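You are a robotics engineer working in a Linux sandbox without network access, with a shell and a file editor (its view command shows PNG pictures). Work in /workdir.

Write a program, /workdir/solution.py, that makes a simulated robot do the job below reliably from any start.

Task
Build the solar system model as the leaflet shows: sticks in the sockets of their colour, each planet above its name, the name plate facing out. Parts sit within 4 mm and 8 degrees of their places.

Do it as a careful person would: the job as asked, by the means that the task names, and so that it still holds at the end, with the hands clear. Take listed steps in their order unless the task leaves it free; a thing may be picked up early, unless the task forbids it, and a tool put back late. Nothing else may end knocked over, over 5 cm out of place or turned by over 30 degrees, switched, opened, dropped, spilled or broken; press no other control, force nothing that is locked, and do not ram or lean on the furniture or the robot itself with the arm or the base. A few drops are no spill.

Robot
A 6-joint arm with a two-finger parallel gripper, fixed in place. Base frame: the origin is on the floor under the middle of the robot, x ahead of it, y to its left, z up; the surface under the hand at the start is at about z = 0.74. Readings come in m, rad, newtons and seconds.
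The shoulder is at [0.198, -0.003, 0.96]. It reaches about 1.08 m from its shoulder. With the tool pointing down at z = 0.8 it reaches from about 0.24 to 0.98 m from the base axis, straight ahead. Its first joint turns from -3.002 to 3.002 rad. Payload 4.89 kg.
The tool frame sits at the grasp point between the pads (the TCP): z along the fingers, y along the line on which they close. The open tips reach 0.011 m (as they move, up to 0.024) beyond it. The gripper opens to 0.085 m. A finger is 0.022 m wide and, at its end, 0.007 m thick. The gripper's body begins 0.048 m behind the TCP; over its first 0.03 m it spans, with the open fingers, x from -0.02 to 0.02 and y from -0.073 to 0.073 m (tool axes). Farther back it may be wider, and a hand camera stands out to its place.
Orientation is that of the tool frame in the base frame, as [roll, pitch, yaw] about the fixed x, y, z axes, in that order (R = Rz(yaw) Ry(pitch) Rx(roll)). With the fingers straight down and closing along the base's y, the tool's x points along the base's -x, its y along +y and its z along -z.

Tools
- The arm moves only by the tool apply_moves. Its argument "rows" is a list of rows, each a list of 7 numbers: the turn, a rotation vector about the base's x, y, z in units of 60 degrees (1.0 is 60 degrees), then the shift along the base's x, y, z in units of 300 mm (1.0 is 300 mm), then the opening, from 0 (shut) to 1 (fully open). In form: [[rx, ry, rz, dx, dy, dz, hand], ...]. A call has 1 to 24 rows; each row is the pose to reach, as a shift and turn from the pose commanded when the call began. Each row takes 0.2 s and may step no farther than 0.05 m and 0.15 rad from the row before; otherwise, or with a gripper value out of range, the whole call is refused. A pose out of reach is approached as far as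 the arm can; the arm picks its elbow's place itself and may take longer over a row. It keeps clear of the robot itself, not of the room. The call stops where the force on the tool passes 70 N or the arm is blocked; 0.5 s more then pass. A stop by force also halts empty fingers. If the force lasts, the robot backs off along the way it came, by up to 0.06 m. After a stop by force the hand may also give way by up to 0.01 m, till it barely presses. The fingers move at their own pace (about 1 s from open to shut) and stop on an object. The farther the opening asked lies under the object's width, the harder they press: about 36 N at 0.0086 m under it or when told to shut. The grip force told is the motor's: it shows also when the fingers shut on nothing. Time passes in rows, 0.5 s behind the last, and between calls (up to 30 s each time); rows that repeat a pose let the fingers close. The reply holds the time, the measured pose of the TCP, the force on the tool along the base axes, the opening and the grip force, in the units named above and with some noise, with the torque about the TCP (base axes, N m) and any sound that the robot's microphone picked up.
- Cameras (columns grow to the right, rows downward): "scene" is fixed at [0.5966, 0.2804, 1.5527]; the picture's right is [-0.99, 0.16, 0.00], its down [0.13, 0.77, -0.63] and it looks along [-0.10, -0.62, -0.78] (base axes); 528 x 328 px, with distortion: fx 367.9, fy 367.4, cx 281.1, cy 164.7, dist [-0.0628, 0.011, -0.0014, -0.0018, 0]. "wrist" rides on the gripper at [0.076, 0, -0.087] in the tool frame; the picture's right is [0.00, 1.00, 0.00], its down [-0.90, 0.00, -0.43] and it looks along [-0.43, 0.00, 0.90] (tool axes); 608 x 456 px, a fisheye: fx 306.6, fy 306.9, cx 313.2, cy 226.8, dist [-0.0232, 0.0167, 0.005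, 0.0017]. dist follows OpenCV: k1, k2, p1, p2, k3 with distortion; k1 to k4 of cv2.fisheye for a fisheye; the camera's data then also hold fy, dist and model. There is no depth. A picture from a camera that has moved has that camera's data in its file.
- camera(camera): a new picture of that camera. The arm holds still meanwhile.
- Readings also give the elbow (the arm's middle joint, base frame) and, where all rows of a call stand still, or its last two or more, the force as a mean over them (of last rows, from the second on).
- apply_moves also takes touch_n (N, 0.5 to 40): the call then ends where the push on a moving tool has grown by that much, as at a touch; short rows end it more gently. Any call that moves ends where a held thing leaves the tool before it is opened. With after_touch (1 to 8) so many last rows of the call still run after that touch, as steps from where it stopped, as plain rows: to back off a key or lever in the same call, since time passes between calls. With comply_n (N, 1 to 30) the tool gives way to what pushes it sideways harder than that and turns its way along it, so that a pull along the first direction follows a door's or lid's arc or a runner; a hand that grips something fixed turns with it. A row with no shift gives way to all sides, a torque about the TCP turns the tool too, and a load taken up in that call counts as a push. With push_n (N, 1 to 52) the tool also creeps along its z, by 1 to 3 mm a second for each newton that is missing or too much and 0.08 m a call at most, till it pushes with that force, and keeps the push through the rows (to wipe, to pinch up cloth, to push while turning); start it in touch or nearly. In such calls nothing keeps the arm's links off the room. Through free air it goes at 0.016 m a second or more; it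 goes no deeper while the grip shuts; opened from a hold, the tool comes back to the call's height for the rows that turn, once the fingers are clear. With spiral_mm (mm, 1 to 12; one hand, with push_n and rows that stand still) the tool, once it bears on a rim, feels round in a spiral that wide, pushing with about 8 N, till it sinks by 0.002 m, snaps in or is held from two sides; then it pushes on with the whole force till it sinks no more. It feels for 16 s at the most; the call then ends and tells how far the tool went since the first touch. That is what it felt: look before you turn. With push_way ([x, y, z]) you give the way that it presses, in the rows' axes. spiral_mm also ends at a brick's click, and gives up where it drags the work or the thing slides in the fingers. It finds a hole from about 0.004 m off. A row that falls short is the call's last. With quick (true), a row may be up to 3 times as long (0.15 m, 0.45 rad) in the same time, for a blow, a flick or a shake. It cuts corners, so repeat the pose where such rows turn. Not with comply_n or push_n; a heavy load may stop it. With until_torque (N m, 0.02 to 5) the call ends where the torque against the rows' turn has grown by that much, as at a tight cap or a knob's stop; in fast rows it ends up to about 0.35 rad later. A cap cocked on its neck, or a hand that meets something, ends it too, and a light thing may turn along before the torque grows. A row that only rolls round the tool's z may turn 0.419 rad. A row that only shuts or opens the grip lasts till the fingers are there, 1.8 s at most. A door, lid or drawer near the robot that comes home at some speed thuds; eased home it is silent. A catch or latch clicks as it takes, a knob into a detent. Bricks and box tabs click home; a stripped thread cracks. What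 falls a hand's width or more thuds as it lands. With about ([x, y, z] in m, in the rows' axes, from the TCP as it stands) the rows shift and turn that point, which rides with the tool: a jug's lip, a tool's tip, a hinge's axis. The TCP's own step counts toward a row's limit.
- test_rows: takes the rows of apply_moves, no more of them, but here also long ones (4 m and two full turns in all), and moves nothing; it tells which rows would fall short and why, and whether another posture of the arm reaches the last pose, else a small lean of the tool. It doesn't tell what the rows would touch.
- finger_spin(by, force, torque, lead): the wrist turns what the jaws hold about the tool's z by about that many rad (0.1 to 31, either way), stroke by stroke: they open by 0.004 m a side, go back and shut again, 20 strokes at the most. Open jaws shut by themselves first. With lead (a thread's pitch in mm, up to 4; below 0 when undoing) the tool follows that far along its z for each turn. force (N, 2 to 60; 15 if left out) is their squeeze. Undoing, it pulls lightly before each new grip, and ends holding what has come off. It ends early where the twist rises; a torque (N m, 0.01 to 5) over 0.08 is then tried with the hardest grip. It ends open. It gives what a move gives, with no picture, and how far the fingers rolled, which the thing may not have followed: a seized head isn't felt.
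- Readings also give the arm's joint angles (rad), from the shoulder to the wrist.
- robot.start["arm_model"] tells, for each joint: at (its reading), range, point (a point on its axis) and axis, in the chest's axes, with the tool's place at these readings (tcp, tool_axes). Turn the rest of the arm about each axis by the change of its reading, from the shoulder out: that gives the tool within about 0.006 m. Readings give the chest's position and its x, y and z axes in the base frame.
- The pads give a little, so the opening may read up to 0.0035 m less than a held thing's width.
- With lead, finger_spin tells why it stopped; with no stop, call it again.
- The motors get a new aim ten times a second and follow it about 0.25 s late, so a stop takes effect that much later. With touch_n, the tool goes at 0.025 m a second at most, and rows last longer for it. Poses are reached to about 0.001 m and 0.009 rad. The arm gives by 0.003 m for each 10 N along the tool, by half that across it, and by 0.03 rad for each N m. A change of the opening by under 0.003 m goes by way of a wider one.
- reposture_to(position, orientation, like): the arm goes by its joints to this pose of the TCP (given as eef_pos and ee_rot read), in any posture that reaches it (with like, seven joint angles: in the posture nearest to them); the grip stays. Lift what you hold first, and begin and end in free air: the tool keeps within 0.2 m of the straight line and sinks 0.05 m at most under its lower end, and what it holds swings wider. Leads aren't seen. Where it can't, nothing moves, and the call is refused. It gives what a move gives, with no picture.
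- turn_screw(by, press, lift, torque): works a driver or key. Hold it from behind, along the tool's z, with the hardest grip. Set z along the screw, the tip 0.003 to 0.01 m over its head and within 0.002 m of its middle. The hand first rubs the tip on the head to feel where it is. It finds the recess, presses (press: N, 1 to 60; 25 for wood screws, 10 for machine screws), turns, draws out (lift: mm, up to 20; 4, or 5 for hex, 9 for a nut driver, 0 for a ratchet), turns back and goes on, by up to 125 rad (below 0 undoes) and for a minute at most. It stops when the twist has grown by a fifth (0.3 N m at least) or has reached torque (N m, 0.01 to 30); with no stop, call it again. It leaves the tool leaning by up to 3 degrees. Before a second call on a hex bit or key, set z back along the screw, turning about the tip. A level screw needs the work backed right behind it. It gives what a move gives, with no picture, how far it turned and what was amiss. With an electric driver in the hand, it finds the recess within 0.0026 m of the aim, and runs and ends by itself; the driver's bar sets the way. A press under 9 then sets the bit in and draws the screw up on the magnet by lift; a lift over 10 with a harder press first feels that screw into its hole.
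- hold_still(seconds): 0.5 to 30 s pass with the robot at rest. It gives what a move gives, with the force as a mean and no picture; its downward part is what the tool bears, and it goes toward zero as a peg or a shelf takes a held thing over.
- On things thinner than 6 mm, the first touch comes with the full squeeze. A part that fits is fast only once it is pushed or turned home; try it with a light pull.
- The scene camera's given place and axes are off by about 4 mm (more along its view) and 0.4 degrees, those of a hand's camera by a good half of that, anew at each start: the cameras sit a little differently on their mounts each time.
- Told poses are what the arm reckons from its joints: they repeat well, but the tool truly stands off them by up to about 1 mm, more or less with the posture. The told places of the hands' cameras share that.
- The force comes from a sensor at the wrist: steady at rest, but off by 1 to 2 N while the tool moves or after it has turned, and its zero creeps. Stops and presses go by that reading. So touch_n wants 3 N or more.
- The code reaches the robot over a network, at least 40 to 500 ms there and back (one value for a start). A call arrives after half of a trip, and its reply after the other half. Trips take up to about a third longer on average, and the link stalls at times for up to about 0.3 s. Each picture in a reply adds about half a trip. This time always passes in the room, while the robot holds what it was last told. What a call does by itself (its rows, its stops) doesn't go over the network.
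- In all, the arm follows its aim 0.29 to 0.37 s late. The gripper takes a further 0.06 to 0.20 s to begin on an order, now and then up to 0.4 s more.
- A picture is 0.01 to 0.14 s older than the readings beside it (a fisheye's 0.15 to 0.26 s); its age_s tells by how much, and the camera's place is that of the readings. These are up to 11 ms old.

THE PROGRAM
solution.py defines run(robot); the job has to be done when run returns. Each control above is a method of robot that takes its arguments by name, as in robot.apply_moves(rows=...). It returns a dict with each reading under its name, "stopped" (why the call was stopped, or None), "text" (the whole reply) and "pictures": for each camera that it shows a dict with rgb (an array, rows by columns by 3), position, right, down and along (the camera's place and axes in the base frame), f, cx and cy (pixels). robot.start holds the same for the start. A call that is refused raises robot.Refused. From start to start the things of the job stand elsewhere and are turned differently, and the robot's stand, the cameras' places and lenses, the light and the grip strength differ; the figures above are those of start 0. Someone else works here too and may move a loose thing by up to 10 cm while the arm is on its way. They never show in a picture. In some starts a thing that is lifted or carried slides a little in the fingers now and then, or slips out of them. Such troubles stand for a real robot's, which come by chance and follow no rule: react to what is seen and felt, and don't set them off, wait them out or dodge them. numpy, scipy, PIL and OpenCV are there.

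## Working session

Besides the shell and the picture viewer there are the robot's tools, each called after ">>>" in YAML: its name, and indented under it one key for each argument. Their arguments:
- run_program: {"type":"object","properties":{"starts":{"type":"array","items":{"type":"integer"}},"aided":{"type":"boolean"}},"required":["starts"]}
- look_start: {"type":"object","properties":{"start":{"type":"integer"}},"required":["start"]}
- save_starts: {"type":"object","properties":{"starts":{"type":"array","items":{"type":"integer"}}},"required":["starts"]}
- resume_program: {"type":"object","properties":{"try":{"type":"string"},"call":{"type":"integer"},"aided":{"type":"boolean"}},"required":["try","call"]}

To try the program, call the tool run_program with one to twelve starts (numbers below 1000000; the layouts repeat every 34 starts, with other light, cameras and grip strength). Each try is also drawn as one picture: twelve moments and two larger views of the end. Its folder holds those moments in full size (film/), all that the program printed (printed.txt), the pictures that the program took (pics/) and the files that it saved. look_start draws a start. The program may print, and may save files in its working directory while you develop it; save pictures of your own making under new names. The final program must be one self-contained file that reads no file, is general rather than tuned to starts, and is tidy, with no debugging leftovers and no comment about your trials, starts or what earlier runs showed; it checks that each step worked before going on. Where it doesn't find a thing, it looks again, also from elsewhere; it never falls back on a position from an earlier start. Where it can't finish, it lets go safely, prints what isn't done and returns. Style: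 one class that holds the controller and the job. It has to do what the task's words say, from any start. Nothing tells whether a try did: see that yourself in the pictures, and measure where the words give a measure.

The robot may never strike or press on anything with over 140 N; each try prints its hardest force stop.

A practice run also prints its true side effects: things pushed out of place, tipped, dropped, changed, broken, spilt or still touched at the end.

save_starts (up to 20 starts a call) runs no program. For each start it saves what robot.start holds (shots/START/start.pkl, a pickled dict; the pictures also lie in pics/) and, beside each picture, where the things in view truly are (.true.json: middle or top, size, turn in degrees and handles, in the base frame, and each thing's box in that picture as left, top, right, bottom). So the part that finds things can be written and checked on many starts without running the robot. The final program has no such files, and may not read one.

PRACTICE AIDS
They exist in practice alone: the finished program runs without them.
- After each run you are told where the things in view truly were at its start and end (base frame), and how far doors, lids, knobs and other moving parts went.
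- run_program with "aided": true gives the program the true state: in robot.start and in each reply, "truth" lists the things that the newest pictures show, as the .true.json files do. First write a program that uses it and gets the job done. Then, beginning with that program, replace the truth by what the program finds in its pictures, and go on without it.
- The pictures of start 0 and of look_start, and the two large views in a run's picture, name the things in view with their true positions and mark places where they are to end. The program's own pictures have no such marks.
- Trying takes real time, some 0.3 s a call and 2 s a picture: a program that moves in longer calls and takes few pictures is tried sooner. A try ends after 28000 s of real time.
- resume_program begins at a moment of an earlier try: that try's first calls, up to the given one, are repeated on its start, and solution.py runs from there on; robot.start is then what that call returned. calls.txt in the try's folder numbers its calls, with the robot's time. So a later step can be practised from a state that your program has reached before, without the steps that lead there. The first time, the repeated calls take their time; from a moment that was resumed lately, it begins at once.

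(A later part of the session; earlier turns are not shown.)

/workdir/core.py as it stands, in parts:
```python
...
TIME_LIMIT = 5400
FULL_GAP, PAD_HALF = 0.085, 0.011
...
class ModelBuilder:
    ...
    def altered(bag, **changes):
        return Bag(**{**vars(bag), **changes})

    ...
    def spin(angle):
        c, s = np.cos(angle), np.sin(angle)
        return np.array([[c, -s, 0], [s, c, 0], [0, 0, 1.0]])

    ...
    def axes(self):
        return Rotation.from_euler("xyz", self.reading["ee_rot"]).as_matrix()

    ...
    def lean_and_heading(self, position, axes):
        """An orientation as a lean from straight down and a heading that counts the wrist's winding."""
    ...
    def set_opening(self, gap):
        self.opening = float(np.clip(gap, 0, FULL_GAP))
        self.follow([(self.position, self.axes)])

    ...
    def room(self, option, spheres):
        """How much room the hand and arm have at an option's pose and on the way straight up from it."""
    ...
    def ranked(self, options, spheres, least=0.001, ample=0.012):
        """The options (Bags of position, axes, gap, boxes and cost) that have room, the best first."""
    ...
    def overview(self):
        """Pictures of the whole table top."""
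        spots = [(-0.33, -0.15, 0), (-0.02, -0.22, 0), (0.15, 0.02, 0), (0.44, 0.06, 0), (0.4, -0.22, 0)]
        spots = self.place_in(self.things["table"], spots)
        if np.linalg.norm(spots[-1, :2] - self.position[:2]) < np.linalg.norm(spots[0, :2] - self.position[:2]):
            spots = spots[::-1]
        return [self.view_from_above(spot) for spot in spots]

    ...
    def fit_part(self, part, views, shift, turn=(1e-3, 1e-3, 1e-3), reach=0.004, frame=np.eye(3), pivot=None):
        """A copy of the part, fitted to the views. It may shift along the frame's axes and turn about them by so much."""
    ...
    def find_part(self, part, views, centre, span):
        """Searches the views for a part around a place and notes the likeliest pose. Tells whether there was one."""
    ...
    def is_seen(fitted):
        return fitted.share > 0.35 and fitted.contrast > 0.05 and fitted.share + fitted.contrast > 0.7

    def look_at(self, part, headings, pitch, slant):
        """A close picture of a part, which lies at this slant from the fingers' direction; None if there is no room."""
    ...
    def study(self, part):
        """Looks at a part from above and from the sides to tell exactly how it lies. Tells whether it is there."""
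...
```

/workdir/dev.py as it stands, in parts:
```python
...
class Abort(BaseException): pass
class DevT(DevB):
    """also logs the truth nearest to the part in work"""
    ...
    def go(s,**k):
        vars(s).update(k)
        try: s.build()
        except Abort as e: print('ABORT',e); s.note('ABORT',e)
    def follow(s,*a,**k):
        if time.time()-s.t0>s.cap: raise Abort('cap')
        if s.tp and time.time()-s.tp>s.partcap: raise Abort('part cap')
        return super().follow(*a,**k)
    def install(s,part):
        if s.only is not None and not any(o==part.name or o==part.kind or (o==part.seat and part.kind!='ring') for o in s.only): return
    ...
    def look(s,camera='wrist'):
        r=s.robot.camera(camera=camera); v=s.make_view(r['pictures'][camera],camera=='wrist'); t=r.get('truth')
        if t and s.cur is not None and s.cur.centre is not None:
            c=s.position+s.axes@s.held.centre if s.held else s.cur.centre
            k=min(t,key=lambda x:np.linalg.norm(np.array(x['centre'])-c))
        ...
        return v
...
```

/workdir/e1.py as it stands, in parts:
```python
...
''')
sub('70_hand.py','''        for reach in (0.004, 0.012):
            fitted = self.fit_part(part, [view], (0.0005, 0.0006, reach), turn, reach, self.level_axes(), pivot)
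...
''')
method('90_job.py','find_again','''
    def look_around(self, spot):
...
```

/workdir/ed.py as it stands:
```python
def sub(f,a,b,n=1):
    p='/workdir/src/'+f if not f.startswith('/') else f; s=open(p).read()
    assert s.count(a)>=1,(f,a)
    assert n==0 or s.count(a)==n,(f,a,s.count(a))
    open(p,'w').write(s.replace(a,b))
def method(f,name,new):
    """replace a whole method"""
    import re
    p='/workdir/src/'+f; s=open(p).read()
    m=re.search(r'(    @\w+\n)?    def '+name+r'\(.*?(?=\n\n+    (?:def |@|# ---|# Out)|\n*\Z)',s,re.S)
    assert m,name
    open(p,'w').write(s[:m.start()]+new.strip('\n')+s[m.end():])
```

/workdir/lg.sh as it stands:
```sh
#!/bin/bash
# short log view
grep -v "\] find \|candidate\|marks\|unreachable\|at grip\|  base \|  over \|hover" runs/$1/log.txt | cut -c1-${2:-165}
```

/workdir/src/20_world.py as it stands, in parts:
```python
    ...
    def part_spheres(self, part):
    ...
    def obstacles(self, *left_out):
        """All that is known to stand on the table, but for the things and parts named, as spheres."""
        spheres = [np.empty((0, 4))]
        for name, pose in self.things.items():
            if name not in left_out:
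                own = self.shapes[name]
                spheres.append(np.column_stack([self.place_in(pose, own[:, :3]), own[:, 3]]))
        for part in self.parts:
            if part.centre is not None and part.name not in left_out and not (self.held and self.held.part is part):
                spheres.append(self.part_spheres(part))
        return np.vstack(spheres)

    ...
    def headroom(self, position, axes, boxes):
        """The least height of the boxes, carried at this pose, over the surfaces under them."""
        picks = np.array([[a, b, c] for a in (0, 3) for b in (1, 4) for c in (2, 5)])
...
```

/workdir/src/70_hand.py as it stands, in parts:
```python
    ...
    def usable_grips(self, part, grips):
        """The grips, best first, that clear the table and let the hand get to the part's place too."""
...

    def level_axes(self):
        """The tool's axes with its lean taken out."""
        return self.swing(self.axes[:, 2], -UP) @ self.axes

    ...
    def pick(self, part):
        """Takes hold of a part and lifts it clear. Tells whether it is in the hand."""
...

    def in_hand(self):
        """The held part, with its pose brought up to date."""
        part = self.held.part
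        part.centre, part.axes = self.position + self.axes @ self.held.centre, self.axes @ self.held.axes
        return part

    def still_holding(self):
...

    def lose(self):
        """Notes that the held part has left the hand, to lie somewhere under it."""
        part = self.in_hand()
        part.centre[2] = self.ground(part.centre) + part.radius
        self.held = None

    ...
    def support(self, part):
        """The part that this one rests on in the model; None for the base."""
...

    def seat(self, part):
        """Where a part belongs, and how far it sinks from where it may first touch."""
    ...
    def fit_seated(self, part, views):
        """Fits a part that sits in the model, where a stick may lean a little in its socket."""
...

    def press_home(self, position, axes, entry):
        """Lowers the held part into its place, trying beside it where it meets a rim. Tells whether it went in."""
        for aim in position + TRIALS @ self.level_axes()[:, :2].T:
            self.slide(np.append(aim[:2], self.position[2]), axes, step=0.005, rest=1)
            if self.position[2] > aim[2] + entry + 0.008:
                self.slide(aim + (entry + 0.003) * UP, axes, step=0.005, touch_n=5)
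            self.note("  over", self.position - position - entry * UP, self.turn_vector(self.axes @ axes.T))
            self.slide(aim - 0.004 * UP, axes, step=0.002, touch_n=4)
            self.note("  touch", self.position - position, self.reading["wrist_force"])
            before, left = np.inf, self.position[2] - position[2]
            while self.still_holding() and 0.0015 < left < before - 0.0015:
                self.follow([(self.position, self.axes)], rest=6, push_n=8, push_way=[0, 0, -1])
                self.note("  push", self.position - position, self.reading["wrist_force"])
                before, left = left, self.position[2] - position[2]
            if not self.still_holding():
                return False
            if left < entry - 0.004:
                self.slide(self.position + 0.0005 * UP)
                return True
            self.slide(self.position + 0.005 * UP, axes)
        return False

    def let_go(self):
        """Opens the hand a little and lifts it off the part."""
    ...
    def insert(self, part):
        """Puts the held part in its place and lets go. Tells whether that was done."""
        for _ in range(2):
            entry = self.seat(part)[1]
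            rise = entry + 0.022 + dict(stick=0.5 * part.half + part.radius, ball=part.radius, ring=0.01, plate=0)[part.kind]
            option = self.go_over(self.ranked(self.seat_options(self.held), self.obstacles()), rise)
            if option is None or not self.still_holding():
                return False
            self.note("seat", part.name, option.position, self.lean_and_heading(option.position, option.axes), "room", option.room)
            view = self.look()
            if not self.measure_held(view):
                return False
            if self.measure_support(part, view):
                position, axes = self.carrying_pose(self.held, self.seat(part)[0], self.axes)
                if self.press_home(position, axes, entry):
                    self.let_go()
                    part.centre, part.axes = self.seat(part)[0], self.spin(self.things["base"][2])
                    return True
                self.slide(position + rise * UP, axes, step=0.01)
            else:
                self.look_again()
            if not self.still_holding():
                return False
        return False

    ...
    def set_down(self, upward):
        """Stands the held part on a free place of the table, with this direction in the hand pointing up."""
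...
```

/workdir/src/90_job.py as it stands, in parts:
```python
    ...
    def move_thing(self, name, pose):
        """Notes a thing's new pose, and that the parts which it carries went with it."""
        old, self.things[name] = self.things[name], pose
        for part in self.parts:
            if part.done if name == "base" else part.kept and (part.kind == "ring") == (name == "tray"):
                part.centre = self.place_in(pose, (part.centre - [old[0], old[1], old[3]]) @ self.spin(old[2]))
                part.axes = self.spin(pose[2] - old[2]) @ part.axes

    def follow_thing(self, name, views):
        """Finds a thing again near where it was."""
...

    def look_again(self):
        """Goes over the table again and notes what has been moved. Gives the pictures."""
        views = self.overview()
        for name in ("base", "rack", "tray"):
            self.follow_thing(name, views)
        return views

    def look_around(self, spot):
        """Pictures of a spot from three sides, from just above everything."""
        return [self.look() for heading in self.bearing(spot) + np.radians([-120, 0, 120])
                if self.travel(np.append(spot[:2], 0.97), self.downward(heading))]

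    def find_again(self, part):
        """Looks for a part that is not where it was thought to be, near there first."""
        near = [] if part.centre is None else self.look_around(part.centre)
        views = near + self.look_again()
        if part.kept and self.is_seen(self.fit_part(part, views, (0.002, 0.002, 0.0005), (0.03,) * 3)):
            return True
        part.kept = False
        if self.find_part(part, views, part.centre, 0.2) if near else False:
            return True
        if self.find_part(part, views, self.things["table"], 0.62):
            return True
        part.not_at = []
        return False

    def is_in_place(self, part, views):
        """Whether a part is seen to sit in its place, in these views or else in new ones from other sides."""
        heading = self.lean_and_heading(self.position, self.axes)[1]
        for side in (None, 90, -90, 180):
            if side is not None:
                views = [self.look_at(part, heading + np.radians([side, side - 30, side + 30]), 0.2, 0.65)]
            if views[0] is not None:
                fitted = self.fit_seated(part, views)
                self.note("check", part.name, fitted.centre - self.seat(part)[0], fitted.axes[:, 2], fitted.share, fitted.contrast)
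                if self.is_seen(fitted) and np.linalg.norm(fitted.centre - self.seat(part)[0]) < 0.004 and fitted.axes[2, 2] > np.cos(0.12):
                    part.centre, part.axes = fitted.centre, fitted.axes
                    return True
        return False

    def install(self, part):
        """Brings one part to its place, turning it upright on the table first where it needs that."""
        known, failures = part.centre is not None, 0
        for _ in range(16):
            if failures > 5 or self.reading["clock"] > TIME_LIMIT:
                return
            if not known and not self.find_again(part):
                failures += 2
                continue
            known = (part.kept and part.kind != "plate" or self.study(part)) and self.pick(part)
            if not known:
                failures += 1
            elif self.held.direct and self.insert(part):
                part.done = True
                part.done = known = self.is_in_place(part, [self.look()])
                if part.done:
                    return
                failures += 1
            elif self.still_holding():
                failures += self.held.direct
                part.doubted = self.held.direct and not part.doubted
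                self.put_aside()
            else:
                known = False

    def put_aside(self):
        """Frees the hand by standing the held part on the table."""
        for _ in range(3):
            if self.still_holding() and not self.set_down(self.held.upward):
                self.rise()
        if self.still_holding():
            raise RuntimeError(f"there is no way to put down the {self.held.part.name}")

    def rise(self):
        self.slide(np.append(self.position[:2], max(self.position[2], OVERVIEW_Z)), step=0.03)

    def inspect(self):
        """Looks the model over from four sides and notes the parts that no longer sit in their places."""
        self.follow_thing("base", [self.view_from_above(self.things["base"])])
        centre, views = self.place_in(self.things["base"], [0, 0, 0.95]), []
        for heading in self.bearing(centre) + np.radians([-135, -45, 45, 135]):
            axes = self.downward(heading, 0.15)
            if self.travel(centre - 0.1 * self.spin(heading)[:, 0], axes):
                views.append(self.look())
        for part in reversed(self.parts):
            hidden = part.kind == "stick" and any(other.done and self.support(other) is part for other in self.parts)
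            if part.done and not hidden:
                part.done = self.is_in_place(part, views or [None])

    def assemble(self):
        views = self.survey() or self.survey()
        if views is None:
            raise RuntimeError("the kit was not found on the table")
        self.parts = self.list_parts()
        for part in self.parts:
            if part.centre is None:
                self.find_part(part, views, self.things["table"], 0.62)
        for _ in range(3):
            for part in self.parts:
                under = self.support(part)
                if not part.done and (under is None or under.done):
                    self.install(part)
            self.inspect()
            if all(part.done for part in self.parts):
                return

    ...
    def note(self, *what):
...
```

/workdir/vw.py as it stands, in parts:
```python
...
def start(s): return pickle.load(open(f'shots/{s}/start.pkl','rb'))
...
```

```bash
cd /workdir && cat > e2.py <<'EOF'
from ed import *
method('90_job.py','look_again','''
    def look_again(self):
        """Goes over the table again and notes what has been moved. Gives the pictures."""
        views = self.overview()
        for name in ("base", "rack", "tray"):
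            self.follow_thing(name, views)
        for part in self.parts:
            if part.kind == "ball" and not part.done and not self.is_held(part):
                if part.centre is None or not self.is_seen(self.fit_part(part, views, (0.002, 0.002, 0.001))):
                    self.find_part(part, views, self.things["table"], 0.62)
        return views
''')
method('90_job.py','find_again','''
    def find_again(self, part):
        """Looks for a part that is not where it was thought to be, near there first."""
        last = part.centre
        views = ([] if last is None else self.look_around(last)) + self.look_again()
        if part.kept and self.is_seen(self.fit_part(part, views, (0.002, 0.002, 0.0005), (0.03,) * 3)):
            return True
        part.kept = False
        if last is not None and self.find_part(part, views, last, 0.2) or self.find_part(part, views, self.things["table"], 0.62):
            return True
        part.not_at = []
        return False
''')
method('90_job.py','is_in_place','''
    def is_in_place(self, part, views):
        """Whether a part is seen to sit in its place, in these views or else in new ones from other sides."""
        heading = self.lean_and_heading(self.position, self.axes)[1]
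        seated = self.altered(part, centre=self.seat(part)[0], axes=self.spin(self.things["base"][2]), done=True)
        for side in (None, 90, -90, 180):
            if side is not None:
                views = [self.look_at(seated, heading + np.radians([side, side - 30, side + 30]), 0.2, 0.65)]
            if any(views):
                fitted = self.fit_seated(seated, views)
                self.note("check", part.name, fitted.centre - seated.centre, fitted.axes[:, 2], fitted.share, fitted.contrast)
                if self.is_seen(fitted) and np.linalg.norm(fitted.centre - seated.centre) < 0.004 and fitted.axes[2, 2] > np.cos(0.12):
                    part.centre, part.axes = fitted.centre, fitted.axes
                    return True
        return False
''')
method('90_job.py','install','''
    def install(self, part):
        """Brings one part to its place, turning it upright on the table first where it needs that."""
        known, failures = part.centre is not None, 0
        for _ in range(20):
            if part.done or failures > 6 or self.reading["clock"] > TIME_LIMIT:
                return
            if not known and not self.find_again(part):
                failures += 2
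                continue
            known = (part.kept and part.kind != "plate" or self.study(part)) and self.clear_way(part) and self.pick(part)
            if not known:
                failures += 1
            elif self.held.direct and self.insert(part):
                part.done = known = self.is_in_place(part, [self.look()])
                failures += 1
            elif self.still_holding():
                failures += self.held.direct
                part.doubted = self.held.direct and not part.doubted
                known = self.put_aside()
            else:
                known = False
                part.done = np.linalg.norm((part.centre - self.seat(part)[0])[:2]) < 0.008 and self.is_in_place(part, [])

    def clear_way(self, part):
        """Stands aside the parts that keep the hand from this one. Tells whether it can be taken now."""
        blockers = self.blockers(part)
        for other in blockers:
            self.note("clear away", other.name)
            if (other.done or other.kept or self.study(other)) and self.pick(other):
                other.done = False
                if not self.put_aside():
                    self.find_again(other)
        return not blockers or self.study(part)
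''')
method('90_job.py','put_aside','''
    def put_aside(self):
        """Frees the hand by standing the held part on the table. Tells whether it was put down rather than lost."""
        for _ in range(3):
            if self.still_holding() and self.set_down(self.held.upward):
                return True
            if not self.still_holding():
                return False
            self.rise()
        raise RuntimeError(f"there is no way to put down the {self.held.part.name}")
''')
sub('90_job.py','self.is_in_place(part, views or [None])','self.is_in_place(part, views)')
sub('90_job.py','''            for part in self.parts:
                under = self.support(part)
                if not part.done and (under is None or under.done):
                    self.install(part)
            self.inspect()''','''            given_up = set()
            while part := self.next_part(given_up):
                self.install(part)
                if not part.done:
                    given_up.add(part.name)
            self.inspect()''')
sub('90_job.py','''    def assemble(self):''','''    def next_part(self, given_up):
        """The first part of the leaflet that is still missing and has its place ready."""
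        ready = (part for part in self.parts if self.support(part) is None or self.support(part).done)
        return next((part for part in ready if not part.done and part.name not in given_up), None)

    def assemble(self):''')
sub('20_world.py','not (self.held and self.held.part is part):','not self.is_held(part):')
sub('70_hand.py','''    def in_hand(self):''','''    def is_held(self, part):
        return self.held is not None and self.held.part is part

    def in_hand(self):''')
sub('70_hand.py','''    def level_axes(self):''','''    def overhangs(self, other, part):
        """Whether the other part would be lifted along with this one."""
        upper, lower = self.part_spheres(other)[:, None], self.part_spheres(part)
        apart = np.linalg.norm(upper[..., :2] - lower[:, :2], axis=2) - upper[..., 3] - lower[:, 3]
        return other.kind != "stick" and ((apart < -0.003) & (upper[..., 2] > lower[:, 2] + lower[:, 3])).any()

    def blockers(self, part):
        """The fewest parts that have to go before this one can be taken, the last in the leaflet first."""
        near = [other for other in self.parts
                if other is not part and other.centre is not None and np.linalg.norm(other.centre - part.centre) < 0.3]
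        grips, choices = self.grips(part), [(0, [])]
        if not any(self.usable_grips(part, grips)):
            fixed = self.obstacles(*(other.name for other in self.parts))
            grips = [grip for grip in grips if not grip.held.direct and self.headroom(grip.position, grip.axes, grip.boxes) > 0.001]
            choices = [(grip.cost, [other for other in near if self.room(grip, self.part_spheres(other)) < 0.003])
                       for grip in islice(self.ranked(grips, fixed), 0, 1500, 3)] or choices

        def with_load(others):
            names = {other.name for other in near if self.overhangs(other, part)} | {other.name for other in others}
            for other in self.parts:
                if other.done and self.support(other) and self.support(other).name in names:
                    names.add(other.name)
            return [other for other in reversed(self.parts) if other.name in names]

        return with_load(min(choices, key=lambda choice: choice[0] + 5 * len(with_load(choice[1])))[1])

    def level_axes(self):''')
sub('70_hand.py','''        if self.still_holding():
            self.let_go()
        return True''','''        if not self.still_holding():
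            return False
        self.let_go()
        return True''')
sub('70_hand.py','''                    self.let_go()
                    part.centre, part.axes = self.seat(part)[0], self.spin(self.things["base"][2])
''','''                    self.let_go()
''')
sub('70_hand.py','''        if part.kind == "ball" or part.axes''' if False else '''    def lose(self):''','''    def lose(self):''')
sub('/workdir/dev.py','''    def follow(s,*a,**k):
        if time.time()-s.t0>s.cap: raise Abort('cap')
        if s.tp and time.time()-s.tp>s.partcap: raise Abort('part cap')
        return super().follow(*a,**k)
''','''    drops={}; armed=None
    def travel(s,*a,**k):
        if s.held and s.drops.get(s.held.part.name): s.armed=s.held.part.name
        try: return super().travel(*a,**k)
        finally: s.armed=None
    def follow(s,poses,*a,**k):
        if time.time()-s.t0>s.cap: raise Abort('cap')
        if s.tp and time.time()-s.tp>s.partcap: raise Abort('part cap')
        if s.armed:
            f=s.drops[s.armed].pop(0); s.armed=None
            if f is not None:
                far=np.array([np.linalg.norm((p[0]-poses[-1][0])[:2]) for p in poses]); n=max(1,int(np.argmax(far<=f))-1)
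                head,tail=poses[:max(0,n-8)],poses[max(0,n-8):n+3]
                if head: super().follow(head)
                rows=s.rows(tail,head[-1] if head else (s.position,s.axes))
                for r in rows[min(n,8)-1:]: r[6]=min(1,(s.held.width+0.008)/FULL_GAP)
                s.reading=s.robot.apply_moves(rows=rows+[rows[-1]]*3); s.set_opening(0); s.note('DROP',s.held.part.name,s.position); return False
        return super().follow(poses,*a,**k)
''')
EOF
python3 e2.py && ./mk.sh && cat > devsol.py <<'EOF'
import sys; sys.path.insert(0,'/workdir')
from dev import *
def run(robot):
    rng=np.random.default_rng(int(robot.start['pictures']['scene']['rgb'].sum()))
    names=["red stick of Mars","yellow stick of Earth","green stick of Saturn","blue stick of Neptune","blue stick of Uranus"]
    DevT(robot).go(cap=1500, partcap=400, stop=False, only=['stick'], drops={n:[rng.uniform(0.02,0.14)] for n in names})
EOF
cp devsol.py solution.py; python3 t12.py | tail -20
```

```text
red stick of Mars 832 0.04 0.57 (np.float64(9.22), np.float64(0.0011), 0.008, False, array([ 0.,  0., -1.]), array([ 0.,  0., -1.]), array([0.    , 0.    , 0.0217]), array([0.022 , 0.    , 0.0217]))
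green stick of Jupiter 672 0.03 0.06 (np.float64(1.57), np.float64(0.0125), 0.008, True, array([ 0.866, -0.   , -0.5  ]), array([-0.3536, -0.3536, -0.866 ]), array([-0.    ,  0.    ,  0.0276]), array([-0.026 ,  0.    ,  0.0426]))
Mars 1872 0.07 0.02 (np.float64(8.92), np.float64(0.0357), 0.025, False, array([ 0.3746, -0.    , -0.9272]), array([-0.25 , -0.433, -0.866]), array([0.    , 0.    , 0.0174]), array([0.    , 0.    , 0.0174]))
Saturn 4320 0.06 0.07 (np.float64(0.0), np.float64(0.0248), 0.0454, True, array([ 0.,  0., -1.]), array([ 0.,  0., -1.]), array([0.    , 0.    , 0.0099]), array([0.    , 0.    , 0.0054]))
Sun 2880 0.10 0.01 (np.float64(1.27), np.float64(0.0209), 0.056, False, array([-0.5736,  0.    , -0.8192]), array([-0.    , -0.8192, -0.5736]), array([ 0.   , -0.   ,  0.008]), array([ 0.   , -0.   ,  0.008]))
ring 1920 0.07 0.06 (np.float64(0.0), np.float64(0.0209), 0.0594, True, array([ 0.,  0., -1.]), array([ 0.,  0., -1.]), array([0.   , 0.   , 0.018]), array([0.   , 0.   , 0.018]))
name plate 416 0.02 0.01 (np.float64(2.07), np.float64(0.0189), np.float64(0.07), True, array([-0.5736,  0.    , -0.8192]), array([-0.    , -0.8192, -0.5736]), array([-0.    , -0.    ,  0.0299]), array([ 0.0057, -0.    ,  0.0381]))
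red stick of Mercury 6720 0.17 0.30 (np.float64(0.3), np.float64(0.0097), 0.008, True, array([ 0.,  0., -1.]), array([ 0.,  0., -1.]), array([0.    , 0.    , 0.0175]), array([0.    , 0.    , 0.0275]))
name plate 360 0.02 0.06 (np.float64(0.35), np.float64(0.0083), np.float64(0.005), True, array([ 0.1736,  0.    , -0.9848]), array([ 0.1166,  0.1287, -0.9848]), array([0.    , 0.    , 0.0194]), array([-0.0017,  0.    ,  0.0293]))
```

>>> run_program:
  starts: [41,46]
  aided: true

```text
start 41: the program ran to its end; ended at 1430 s after 766 calls; force stops 0; side effects: none; picture: runs/019_start41/film.png
truly, at the start (base frame, m): starry model base middle [0.469, 0.162, 0.759], turned -88.0 degrees; red stick middle [0.44, 0.41, 0.773], turned -82.0 degrees; grey planet middle [0.459, -0.076, 0.758], turned -173.0 degrees; yellow stick middle [0.488, 0.467, 0.783], turned -82.0 degrees; cream planet middle [0.308, -0.242, 0.761], turned 125.0 degrees; yellow stick middle [0.427, 0.509, 0.783], turned -82.0 degrees; blue planet middle [0.273, 0.153, 0.754], turned -118.0 degrees; red stick middle [0.501, 0.368, 0.773], turned -82.0 degrees; red planet middle [0.348, -0.011, 0.751], turned 160.0 degrees; green stick middle [0.481, 0.517, 0.793], turned -82.0 degrees; brown planet middle [0.578, -0.314, 0.763], turned 85.0 degrees; planet ring middle [0.337, -0.145, 0.758], turned -90.0 degrees; green stick middle [0.447, 0.361, 0.793], turned -82.0 degrees; yellow planet middle [0.593, -0.056, 0.766], turned -136.0 degrees; blue stick middle [0.434, 0.46, 0.803], turned -82.0 degrees; teal planet middle [0.45, -0.156, 0.765], turned 89.0 degrees
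truly, at the end (base frame, m): starry model base middle [0.469, 0.162, 0.759], turned -88.0 degrees; red stick middle [0.396, 0.129, 0.783], turned -65.0 degrees; grey planet middle [0.459, -0.076, 0.758], turned -173.0 degrees; yellow stick middle [0.494, 0.105, 0.793], turned -106.0 degrees; cream planet middle [0.308, -0.242, 0.761], turned 125.0 degrees; yellow stick middle [0.494, 0.227, 0.793], turned 6.0 degrees; blue planet middle [0.273, 0.153, 0.754], turned -118.0 degrees; red stick middle [0.418, 0.181, 0.783], turned -82.0 degrees; red planet middle [0.348, -0.011, 0.751], turned 160.0 degrees; green stick middle [0.553, 0.129, 0.803], turned -83.0 degrees; brown planet middle [0.578, -0.314, 0.763], turned 85.0 degrees; planet ring middle [0.337, -0.145, 0.758], turned -90.0 degrees; green stick middle [0.428, 0.252, 0.803], turned -89.0 degrees; yellow planet middle [0.593, -0.056, 0.766], turned -136.0 degrees; blue stick middle [0.575, 0.21, 0.813], turned -48.0 degrees; teal planet middle [0.45, -0.156, 0.765], turned 89.0 degrees
Not done: Mars, Mercury, Earth, Venus, Saturn, Jupiter, Neptune, Uranus, ring, Sun, name plate

start 46: the program ran to its end; ended at 1730 s after 1104 calls; force stops 0; side effects: none; picture: runs/019_start46/film.png
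truly, at the start (base frame, m): starry model base middle [0.556, -0.332, 0.759], turned -131.0 degrees; red stick middle [0.688, -0.107, 0.773], turned -131.0 degrees; grey planet middle [0.341, -0.564, 0.758], turned -59.0 degrees; yellow stick middle [0.762, -0.105, 0.783], turned -131.0 degrees; cream planet middle [0.181, -0.628, 0.753], turned 77.0 degrees; yellow stick middle [0.754, -0.031, 0.783], turned -131.0 degrees; blue planet middle [0.426, -0.205, 0.754], turned 162.0 degrees; red stick middle [0.697, -0.181, 0.773], turned -131.0 degrees; red planet middle [0.151, -0.517, 0.759], turned -71.0 degrees; green stick middle [0.795, -0.068, 0.793], turned -131.0 degrees; brown planet middle [0.477, -0.517, 0.771], turned -158.0 degrees; planet ring middle [0.242, -0.447, 0.758], turned -135.0 degrees; green stick middle [0.655, -0.144, 0.793], turned -131.0 degrees; yellow planet middle [0.283, -0.601, 0.774], turned 141.0 degrees; blue stick middle [0.721, -0.069, 0.803], turned -131.0 degrees; teal planet middle [0.383, -0.512, 0.765], turned 118.0 degrees
truly, at the end (base frame, m): starry model base middle [0.556, -0.332, 0.759], turned -131.0 degrees; grey planet middle [0.341, -0.564, 0.758], turned -59.0 degrees; yellow stick middle [0.536, -0.391, 0.793], turned -130.0 degrees; cream planet middle [0.181, -0.628, 0.753], turned 77.0 degrees; yellow stick middle [0.619, -0.3, 0.793], turned 94.0 degrees; blue planet middle [0.426, -0.205, 0.754], turned 162.0 degrees; red planet middle [0.151, -0.517, 0.759], turned -71.0 degrees; green stick middle [0.78, -0.386, 0.744], turned 130.0 degrees; brown planet middle [0.477, -0.517, 0.771], turned -158.0 degrees; planet ring middle [0.242, -0.447, 0.758], turned -135.0 degrees; green stick middle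 [0.588, -0.238, 0.803], turned -145.0 degrees; yellow planet middle [0.283, -0.601, 0.774], turned 141.0 degrees; blue stick middle [0.667, -0.369, 0.813], turned -67.0 degrees; teal planet middle [0.383, -0.512, 0.765], turned 118.0 degrees; blue stick middle [0.459, -0.379, 0.813], turned 89.0 degrees; purple planet middle [0.308, -0.397, 0.764], turned 69.0 degrees
ABORT cap
```

```bash
cd /workdir && ./lg.sh 019_start41 190 | grep -v "  held \|  touch \|check \|\] seat " | head -150
```

```text
[57s v13] calibrate [ 0.4682  0.1618  4.7411 -0.0007  0.0016  0.0015 -0.0012 -0.0006 -0.0013  0.0028] 0.9504 [-0.0869 -0.0758]
[57s v13] === install red stick of Mars
[68s v13] grip red stick of Mars [0.4391 0.4101 0.8   ] (array([0., 0., 0.]), np.float64(-2.0943951023931957)) room 0.0092 gap 0.0200 direct True [ 0.  0. -1.]
[68s v14]       truth red stick [0.44  0.41  0.773] tilt 0 yaw -82.0 z [0.748, 0.798]
[74s v14]   shut 0.0080 [0.2, 0.0, -0.1]
[83s v14] DROP red stick of Mars [0.4026 0.1765 0.9274]
[83s v14] lost red stick of Mars [0.4026 0.1765 0.9274]
[128s v23]       truth red stick [0.417 0.26  0.783] tilt 0 yaw -61.0 z [0.758, 0.808]
[155s v27]   shape red stick of Mars 5 [0.4168 0.2596 0.7827] [-0.0073  0.0028  1.    ] 0.8314 0.7169
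[155s v27]   shape red stick of Mars 5 [0.4168 0.2596 0.7827] [-0.0066  0.0022  1.    ] 0.8276 0.7170
[155s v27]   shape red stick of Mars 5 [0.4168 0.2596 0.7827] [-0.0065  0.003   1.    ] 0.8314 0.7170
[162s v27] grip red stick of Mars [0.4168 0.2597 0.8102] (array([0., 0., 0.]), np.float64(-0.4574500097566203)) room 0.0076 gap 0.0200 direct True [ 0.0066 -0.0018 -1.    ]
[169s v28]   shut 0.0080 [-0.1, -0.6, 0.4]
[174s v29]       truth red stick [0.396 0.129 0.842] tilt 0 yaw -65.0 z [0.817, 0.867]
[188s v30]       truth red stick [0.396 0.129 0.783] tilt 0 yaw -65.0 z [0.758, 0.808]
[188s v30] === end red stick of Mars True real 188
[188s v30] === install red stick of Mercury
[192s v30] grip red stick of Mercury [0.5003 0.3677 0.8002] (array([0., 0., 0.]), np.float64(-0.7853981633974486)) room 0.0096 gap 0.0200 direct True [ 0.  0. -1.]
[192s v31]       truth red stick [0.501 0.368 0.773] tilt 0 yaw -82.0 z [0.748, 0.798]
[199s v31]   shut 0.0080 [-0.4, -0.2, -0.1]
[205s v32]       truth red stick [0.419 0.18  0.842] tilt 0 yaw -82.0 z [0.817, 0.867]
[218s v33]       truth red stick [0.418 0.181 0.783] tilt 0 yaw -82.0 z [0.758, 0.808]
[218s v33] === end red stick of Mercury True real 217
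[218s v33] === install yellow stick of Earth
[225s v33] grip yellow stick of Earth [0.4259 0.5092 0.8092] (array([0., 0., 0.]), np.float64(-0.7853981633974484)) room 0.0096 gap 0.0200 direct True [ 0.  0. -1.]
[225s v34]       truth yellow stick [0.427 0.509 0.783] tilt 0 yaw -82.0 z [0.748, 0.818]
[231s v34]   shut 0.0080 [0.3, 0.1, -0.1]
[241s v34] DROP yellow stick of Earth [0.4932 0.2274 0.9622]
[241s v34] lost yellow stick of Earth [0.4932 0.2274 0.9622]
[312s v46]       truth yellow stick [0.461 0.274 0.762] tilt 90 yaw -15.0 z [0.757, 0.767]
[345s v50]   shape yellow stick of Earth 5 [0.4596 0.2748 0.7619] [ 0.2613  0.9652 -0.0085] 0.8914 0.6762
[345s v50]   shape yellow stick of Earth 5 [0.4596 0.2748 0.7619] [ 0.2618  0.9651 -0.0085] 0.8914 0.6760
[345s v50]   shape yellow stick of Earth 5 [0.4596 0.2748 0.7619] [-0.2611 -0.9653  0.0085] 0.8914 0.6761
[353s v50] grip yellow stick of Earth [0.4596 0.2748 0.7737] (array([0., 0., 0.]), np.float64(-0.26424405467935935)) room 0.0055 gap 0.0820 direct False [ 0.  0. -1.]
[364s v51]   shut 0.0701 [-2.2, -3.8, 7.9]
[374s v51] set down yellow stick of Earth [0.35   0.5897 0.7905] (array([0., 0., 0.]), np.float64(-0.3490658503988656)) 0.0360
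[379s v51]   down [-0.0001 -0.0004 -0.0061] [0.0, -0.5, 0.2]
[413s v56]   shape yellow stick of Earth 5 [0.3493 0.5889 0.7756] [-0.0055 -0.0337 -0.9994] 0.3446 0.0933
[413s v56]   shape yellow stick of Earth 5 [0.3494 0.5848 0.7713] [-0.0209 -0.0163 -0.9996] 0.3453 0.0510
[413s v56]   shape yellow stick of Earth 5 [0.3523 0.5969 0.7436] [-0.3642 -0.9313  0.0054] 0.8714 0.6537
[421s v56] grip yellow stick of Earth [0.3389 0.5628 0.7676] (array([ 0.5687, -0.2229,  0.    ]), np.float64(1.1972511507830659)) room 0.0199 gap 0.0200 direct True [ 0.8163 -0.     -0.5776]
[421s v57]       truth yellow stick [0.353 0.597 0.744] tilt 90 yaw -21.0 z [0.739, 0.749]
[429s v57]   ground [-0.0001  0.     -0.0016] [-0.1, -0.3, 0.8]
[432s v57]   shut 0.0080 [-0.2, 0.2, 0.0]
[441s v58]       truth yellow stick [0.494 0.228 0.857] tilt 1 yaw 6.0 z [0.822, 0.892]
[455s v59]       truth yellow stick [0.494 0.227 0.793] tilt 0 yaw 6.0 z [0.758, 0.828]
[455s v59] === end yellow stick of Earth True real 406
[455s v59] === install yellow stick of Venus
[463s v59] grip yellow stick of Venus [0.4872 0.4667 0.8093] (array([0., 0., 0.]), np.float64(2.356194490192345)) room 0.0095 gap 0.0200 direct True [ 0.  0. -1.]
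[463s v60]       truth yellow stick [0.488 0.467 0.783] tilt 0 yaw -82.0 z [0.748, 0.818]
[470s v60]   shut 0.0080 [-0.3, -0.4, 0.1]
[479s v61]       truth yellow stick [0.493 0.105 0.857] tilt 0 yaw -106.0 z [0.822, 0.892]
[494s v62]       truth yellow stick [0.494 0.105 0.793] tilt 0 yaw -106.0 z [0.758, 0.828]
[494s v62] === end yellow stick of Venus True real 433
[494s v62] === install green stick of Saturn
[499s v62] grip green stick of Saturn [0.446  0.3603 0.8293] (array([0., 0., 0.]), np.float64(2.356194490192345)) room 0.0114 gap 0.0200 direct True [ 0.  0. -1.]
[499s v63]       truth green stick [0.447 0.361 0.793] tilt 0 yaw -82.0 z [0.748, 0.838]
[506s v63]   shut 0.0080 [0.1, 0.2, 0.1]
[512s v63] DROP green stick of Saturn [0.4429 0.3392 0.9082]
[512s v63] lost green stick of Saturn [0.4429 0.3392 0.9082]
[563s v72]       truth green stick [0.446 0.36  0.793] tilt 0 yaw -90.0 z [0.748, 0.838]
[589s v76]   shape green stick of Saturn 5 [0.4455 0.3606 0.7909] [ 0.0056 -0.0014  1.    ] 0.6852 0.5325
[589s v76]   shape green stick of Saturn 5 [0.4456 0.3606 0.791 ] [ 0.0025 -0.0012  1.    ] 0.6934 0.5402
[589s v76]   shape green stick of Saturn 5 [0.4456 0.3606 0.8069] [0.0008 0.     1.    ] 0.7677 0.5235
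[595s v76] grip green stick of Saturn [0.4457 0.3606 0.8433] (array([0., 0., 0.]), np.float64(-0.05851753763294376)) room 0.0257 gap 0.0200 direct True [-0.0005  0.0003 -1.    ]
[670s v90]   shape green stick of Saturn 5 [0.4457 0.3605 0.7924] [-0.0073  0.0001  1.    ] 0.7237 0.5327
[670s v90]   shape green stick of Saturn 5 [0.4457 0.3605 0.7924] [-0.0078  0.0004  1.    ] 0.7321 0.5333
[670s v90]   shape green stick of Saturn 5 [0.4457 0.3605 0.8066] [ 0.0002 -0.      1.    ] 0.7653 0.5093
[676s v90] grip green stick of Saturn [0.4457 0.3605 0.8427] (array([0., 0., 0.]), np.float64(-0.03616693363521173)) room 0.0267 gap 0.0200 direct True [-0.0019 -0.0005 -1.    ]
[750s v104]   shape green stick of Saturn 5 [0.4457 0.3607 0.7927] [-0.0033 -0.0047  1.    ] 0.7027 0.5001
[750s v104]   shape green stick of Saturn 5 [0.4457 0.3607 0.7927] [-0.0023 -0.0039  1.    ] 0.7180 0.5053
[750s v104]   shape green stick of Saturn 5 [0.4457 0.3606 0.8084] [ 0.0005 -0.0042  1.    ] 0.6949 0.4580
[756s v104] grip green stick of Saturn [0.4455 0.3607 0.8292] (array([0., 0., 0.]), np.float64(0.0011036062651487155)) room 0.0252 gap 0.0200 direct True [ 0.0045 -0.0045 -1.    ]
[762s v105]   shut 0.0080 [0.1, -0.2, -0.2]
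[768s v106]       truth green stick [0.428 0.252 0.871] tilt 0 yaw -90.0 z [0.826, 0.916]
[782s v107]       truth green stick [0.428 0.252 0.803] tilt 0 yaw -89.0 z [0.758, 0.848]
[782s v107] === end green stick of Saturn True real 653
[782s v107] === install green stick of Jupiter
[786s v107] grip green stick of Jupiter [0.4804 0.5164 0.8292] (array([0., 0., 0.]), np.float64(0.0)) room 0.0250 gap 0.0200 direct True [ 0.  0. -1.]
[786s v108]       truth green stick [0.481 0.517 0.793] tilt 0 yaw -82.0 z [0.748, 0.838]
[792s v108]   shut 0.0080 [0.2, 0.0, 0.1]
[802s v109]       truth green stick [0.554 0.13  0.872] tilt 1 yaw -83.0 z [0.827, 0.917]
[816s v110]       truth green stick [0.553 0.129 0.803] tilt 0 yaw -83.0 z [0.758, 0.848]
[816s v110] === end green stick of Jupiter True real 680
[816s v110] === install blue stick of Neptune
[822s v110] grip blue stick of Neptune [0.4325 0.4595 0.8492] (array([0., 0., 0.]), np.float64(0.0)) room 0.0379 gap 0.0200 direct True [ 0.  0. -1.]
[822s v111]       truth blue stick [0.434 0.46  0.803] tilt 0 yaw -82.0 z [0.748, 0.858]
[828s v111]   shut 0.0080 [0.1, -0.4, 0.1]
[837s v111] DROP blue stick of Neptune [0.5389 0.2723 0.9324]
[837s v111] lost blue stick of Neptune [0.5389 0.2723 0.9324]
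[884s v120]       truth blue stick [0.536 0.315 0.749] tilt 95 yaw -1.0 z [0.739, 0.758]
[917s v124]   shape blue stick of Neptune 5 [0.535  0.3149 0.7482] [ 0.6019 -0.7936 -0.0888] 0.9524 0.6820
[917s v124]   shape blue stick of Neptune 5 [0.535  0.3149 0.7482] [ 0.602  -0.7935 -0.0891] 0.9484 0.6820
[917s v124]   shape blue stick of Neptune 5 [0.535  0.3149 0.7482] [-0.6019  0.7936  0.0891] 0.9563 0.6817
[922s v124] grip blue stick of Neptune [0.5326 0.3181 0.7657] (array([0., 0., 0.]), np.float64(-0.921666944670368)) room 0.0073 gap 0.0200 direct False [-0.089  0.    -0.996]
[929s v125]   shut 0.0077 [0.1, 0.4, 0.1]
[939s v125] set down blue stick of Neptune [0.4872 0.6148 0.761 ] (array([-0.0772, -0.0446,  0.    ]), np.float64(-1.0471975511965979)) 0.0400
[943s v125]   down [-0.0001  0.0009  0.0055] [0.4, 0.1, 0.1]
[951s v126]       truth blue stick [0.49  0.61  0.744] tilt 90 yaw 30.0 z [0.739, 0.749]
[972s v130]   shape blue stick of Neptune 5 [0.4897 0.6104 0.7436] [-0.4967  0.8679  0.0005] 0.9179 0.7220
[972s v130]   shape blue stick of Neptune 5 [0.4897 0.6104 0.7436] [-0.4967  0.8679  0.0003] 0.9214 0.7222
[972s v130]   shape blue stick of Neptune 5 [0.4897 0.6103 0.7436] [-0.4968  0.8679  0.0005] 0.9143 0.7220
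[980s v130] grip blue stick of Neptune [0.4552 0.6707 0.7642] (array([-0.8331, -0.4768,  0.    ]), np.float64(2.090607619600042)) room 0.0400 gap 0.0200 direct True [-0.573   0.     -0.8195]
[988s v131]   ground [-0.0001 -0.0002 -0.0012] [0.2, 0.3, 0.3]
[991s v131]   shut 0.0000 [0.2, 0.2, -0.1]
[995s v132]       truth blue stick [0.494 0.605 0.744] tilt 90 yaw 31.0 z [0.739, 0.749]
[1040s v141]   shape blue stick of Neptune 5 [0.4936 0.6048 0.7433] [ 0.5116 -0.8592  0.001 ] 0.9278 0.7039
[1040s v141]   shape blue stick of Neptune 5 [0.4936 0.6048 0.7433] [ 0.5116 -0.8592  0.0009] 0.9278 0.7029
[1040s v141]   shape blue stick of Neptune 5 [0.4936 0.6048 0.7433] [-0.5116  0.8592 -0.0009] 0.9278 0.7027
[1045s v141] grip blue stick of Neptune [0.4659 0.6514 0.7679] (array([-0.4499, -0.2679,  0.    ]), np.float64(-1.0336744238770645)) room 0.0400 gap 0.0200 direct True [ 0.8665 -0.     -0.49
[1053s v142]   ground [ 0.0001 -0.0005 -0.0019] [-0.2, -0.6, -0.2]
[1056s v142]   shut 0.0080 [0.1, -0.4, -0.6]
[1067s v143]       truth blue stick [0.575 0.208 0.887] tilt 179 yaw -48.0 z [0.832, 0.942]
[1076s v143]   push [0.0005 0.0001 0.0192] [0.6, -0.5, 6.8]
[1083s v143]   push [-0.0007  0.002   0.0196] [-0.2, -0.4, 6.9]
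[1094s v144]       truth blue stick [0.575 0.21  0.813] tilt 180 yaw -48.0 z [0.758, 0.868]
[1094s v144] === end blue stick of Neptune True real 916
[1094s v144] === install blue stick of Uranus
[1100s v144] grip blue stick of Uranus [0.4924 0.4249 0.8489] (array([0., 0., 0.]), np.float64(-1.8325957145940461)) room 0.0182 gap 0.0200 direct True [ 0.  0. -1.]
[1107s v145]   shut 0.0080 [0.4, -0.1, 0.4]
[1116s v145] DROP blue stick of Uranus [0.4469 0.159  0.9331]
[1116s v145] lost blue stick of Uranus [0.4469 0.159  0.9331]
[1195s v158]   shape blue stick of Uranus 5 [0.4365 0.1847 0.7617] [0.3974 0.9176 0.0003] 0.8134 0.4721
[1195s v158]   shape blue stick of Uranus 5 [0.4365 0.1847 0.7618] [0.3969 0.9179 0.0006] 0.8134 0.4723
[1195s v158]   shape blue stick of Uranus 5 [0.4365 0.1847 0.7618] [-0.3964 -0.9181 -0.0011] 0.8038 0.4734
[1201s v158] grip blue stick of Uranus [0.4444 0.203  0.7817] (array([0., 0., 0.]), np.float64(1.1626159217812237)) room 0.0067 gap 0.0200 direct False [ 0.0006  0.     -1.    ]
[1208s v159]   ground [ 0.0003 -0.0007  0.0005] [0.1, 0.0, -0.1]
[1211s v159]   shut 0.0080 [0.2, 0.3, 0.0]
[1221s v159] set down blue stick of Uranus [0.3602 0.607  0.7649] (array([-0.0006,  0.0003,  0.    ]), np.float64(1.0471975511965976)) 0.0400
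[1226s v159]   down [ 0.     -0.0005  0.0002] [0.2, 0.0, 0.4]
[1262s v164]   shape blue stick of Uranus 5 [0.3496 0.5896 0.7434] [ 0.497   0.8677 -0.0004] 0.9422 0.7286
[1262s v164]   shape blue stick of Uranus 5 [0.3496 0.5896 0.7434] [ 0.4972  0.8676 -0.0003] 0.9386 0.7286
[1262s v164]   shape blue stick of Uranus 5 [0.3496 0.5896 0.7434] [-0.4971 -0.8677  0.0002] 0.9386 0.7279
[1267s v164] grip blue stick of Uranus [0.3227 0.5426 0.7679] (array([ 0.4543, -0.2603,  0.    ]), np.float64(1.050463222567829)) room 0.0080 gap 0.0200 direct True [ 0.8659 -0.     -0.5002]
[1275s v165]   ground [ 0.0001  0.0002 -0.0017] [-0.1, 0.2, 0.5]
[1278s v165]   shut 0.0080 [-0.2, -0.4, -0.2]
[1303s v167] === end blue stick of Uranus True real 1099
[1303s v167] === install white stick of Sun
[1310s v167] grip white stick of Sun [0.5448 0.4494 0.8693] (array([0., 0., 0.]), np.float64(1.0471975511965979)) room 0.0400 gap 0.0240 direct True [ 0.  0. -1.]
[1316s v168]   shut 0.0122 [0.2, -0.2, 0.1]
[1338s v170] === end white stick of Sun True real 1125
```

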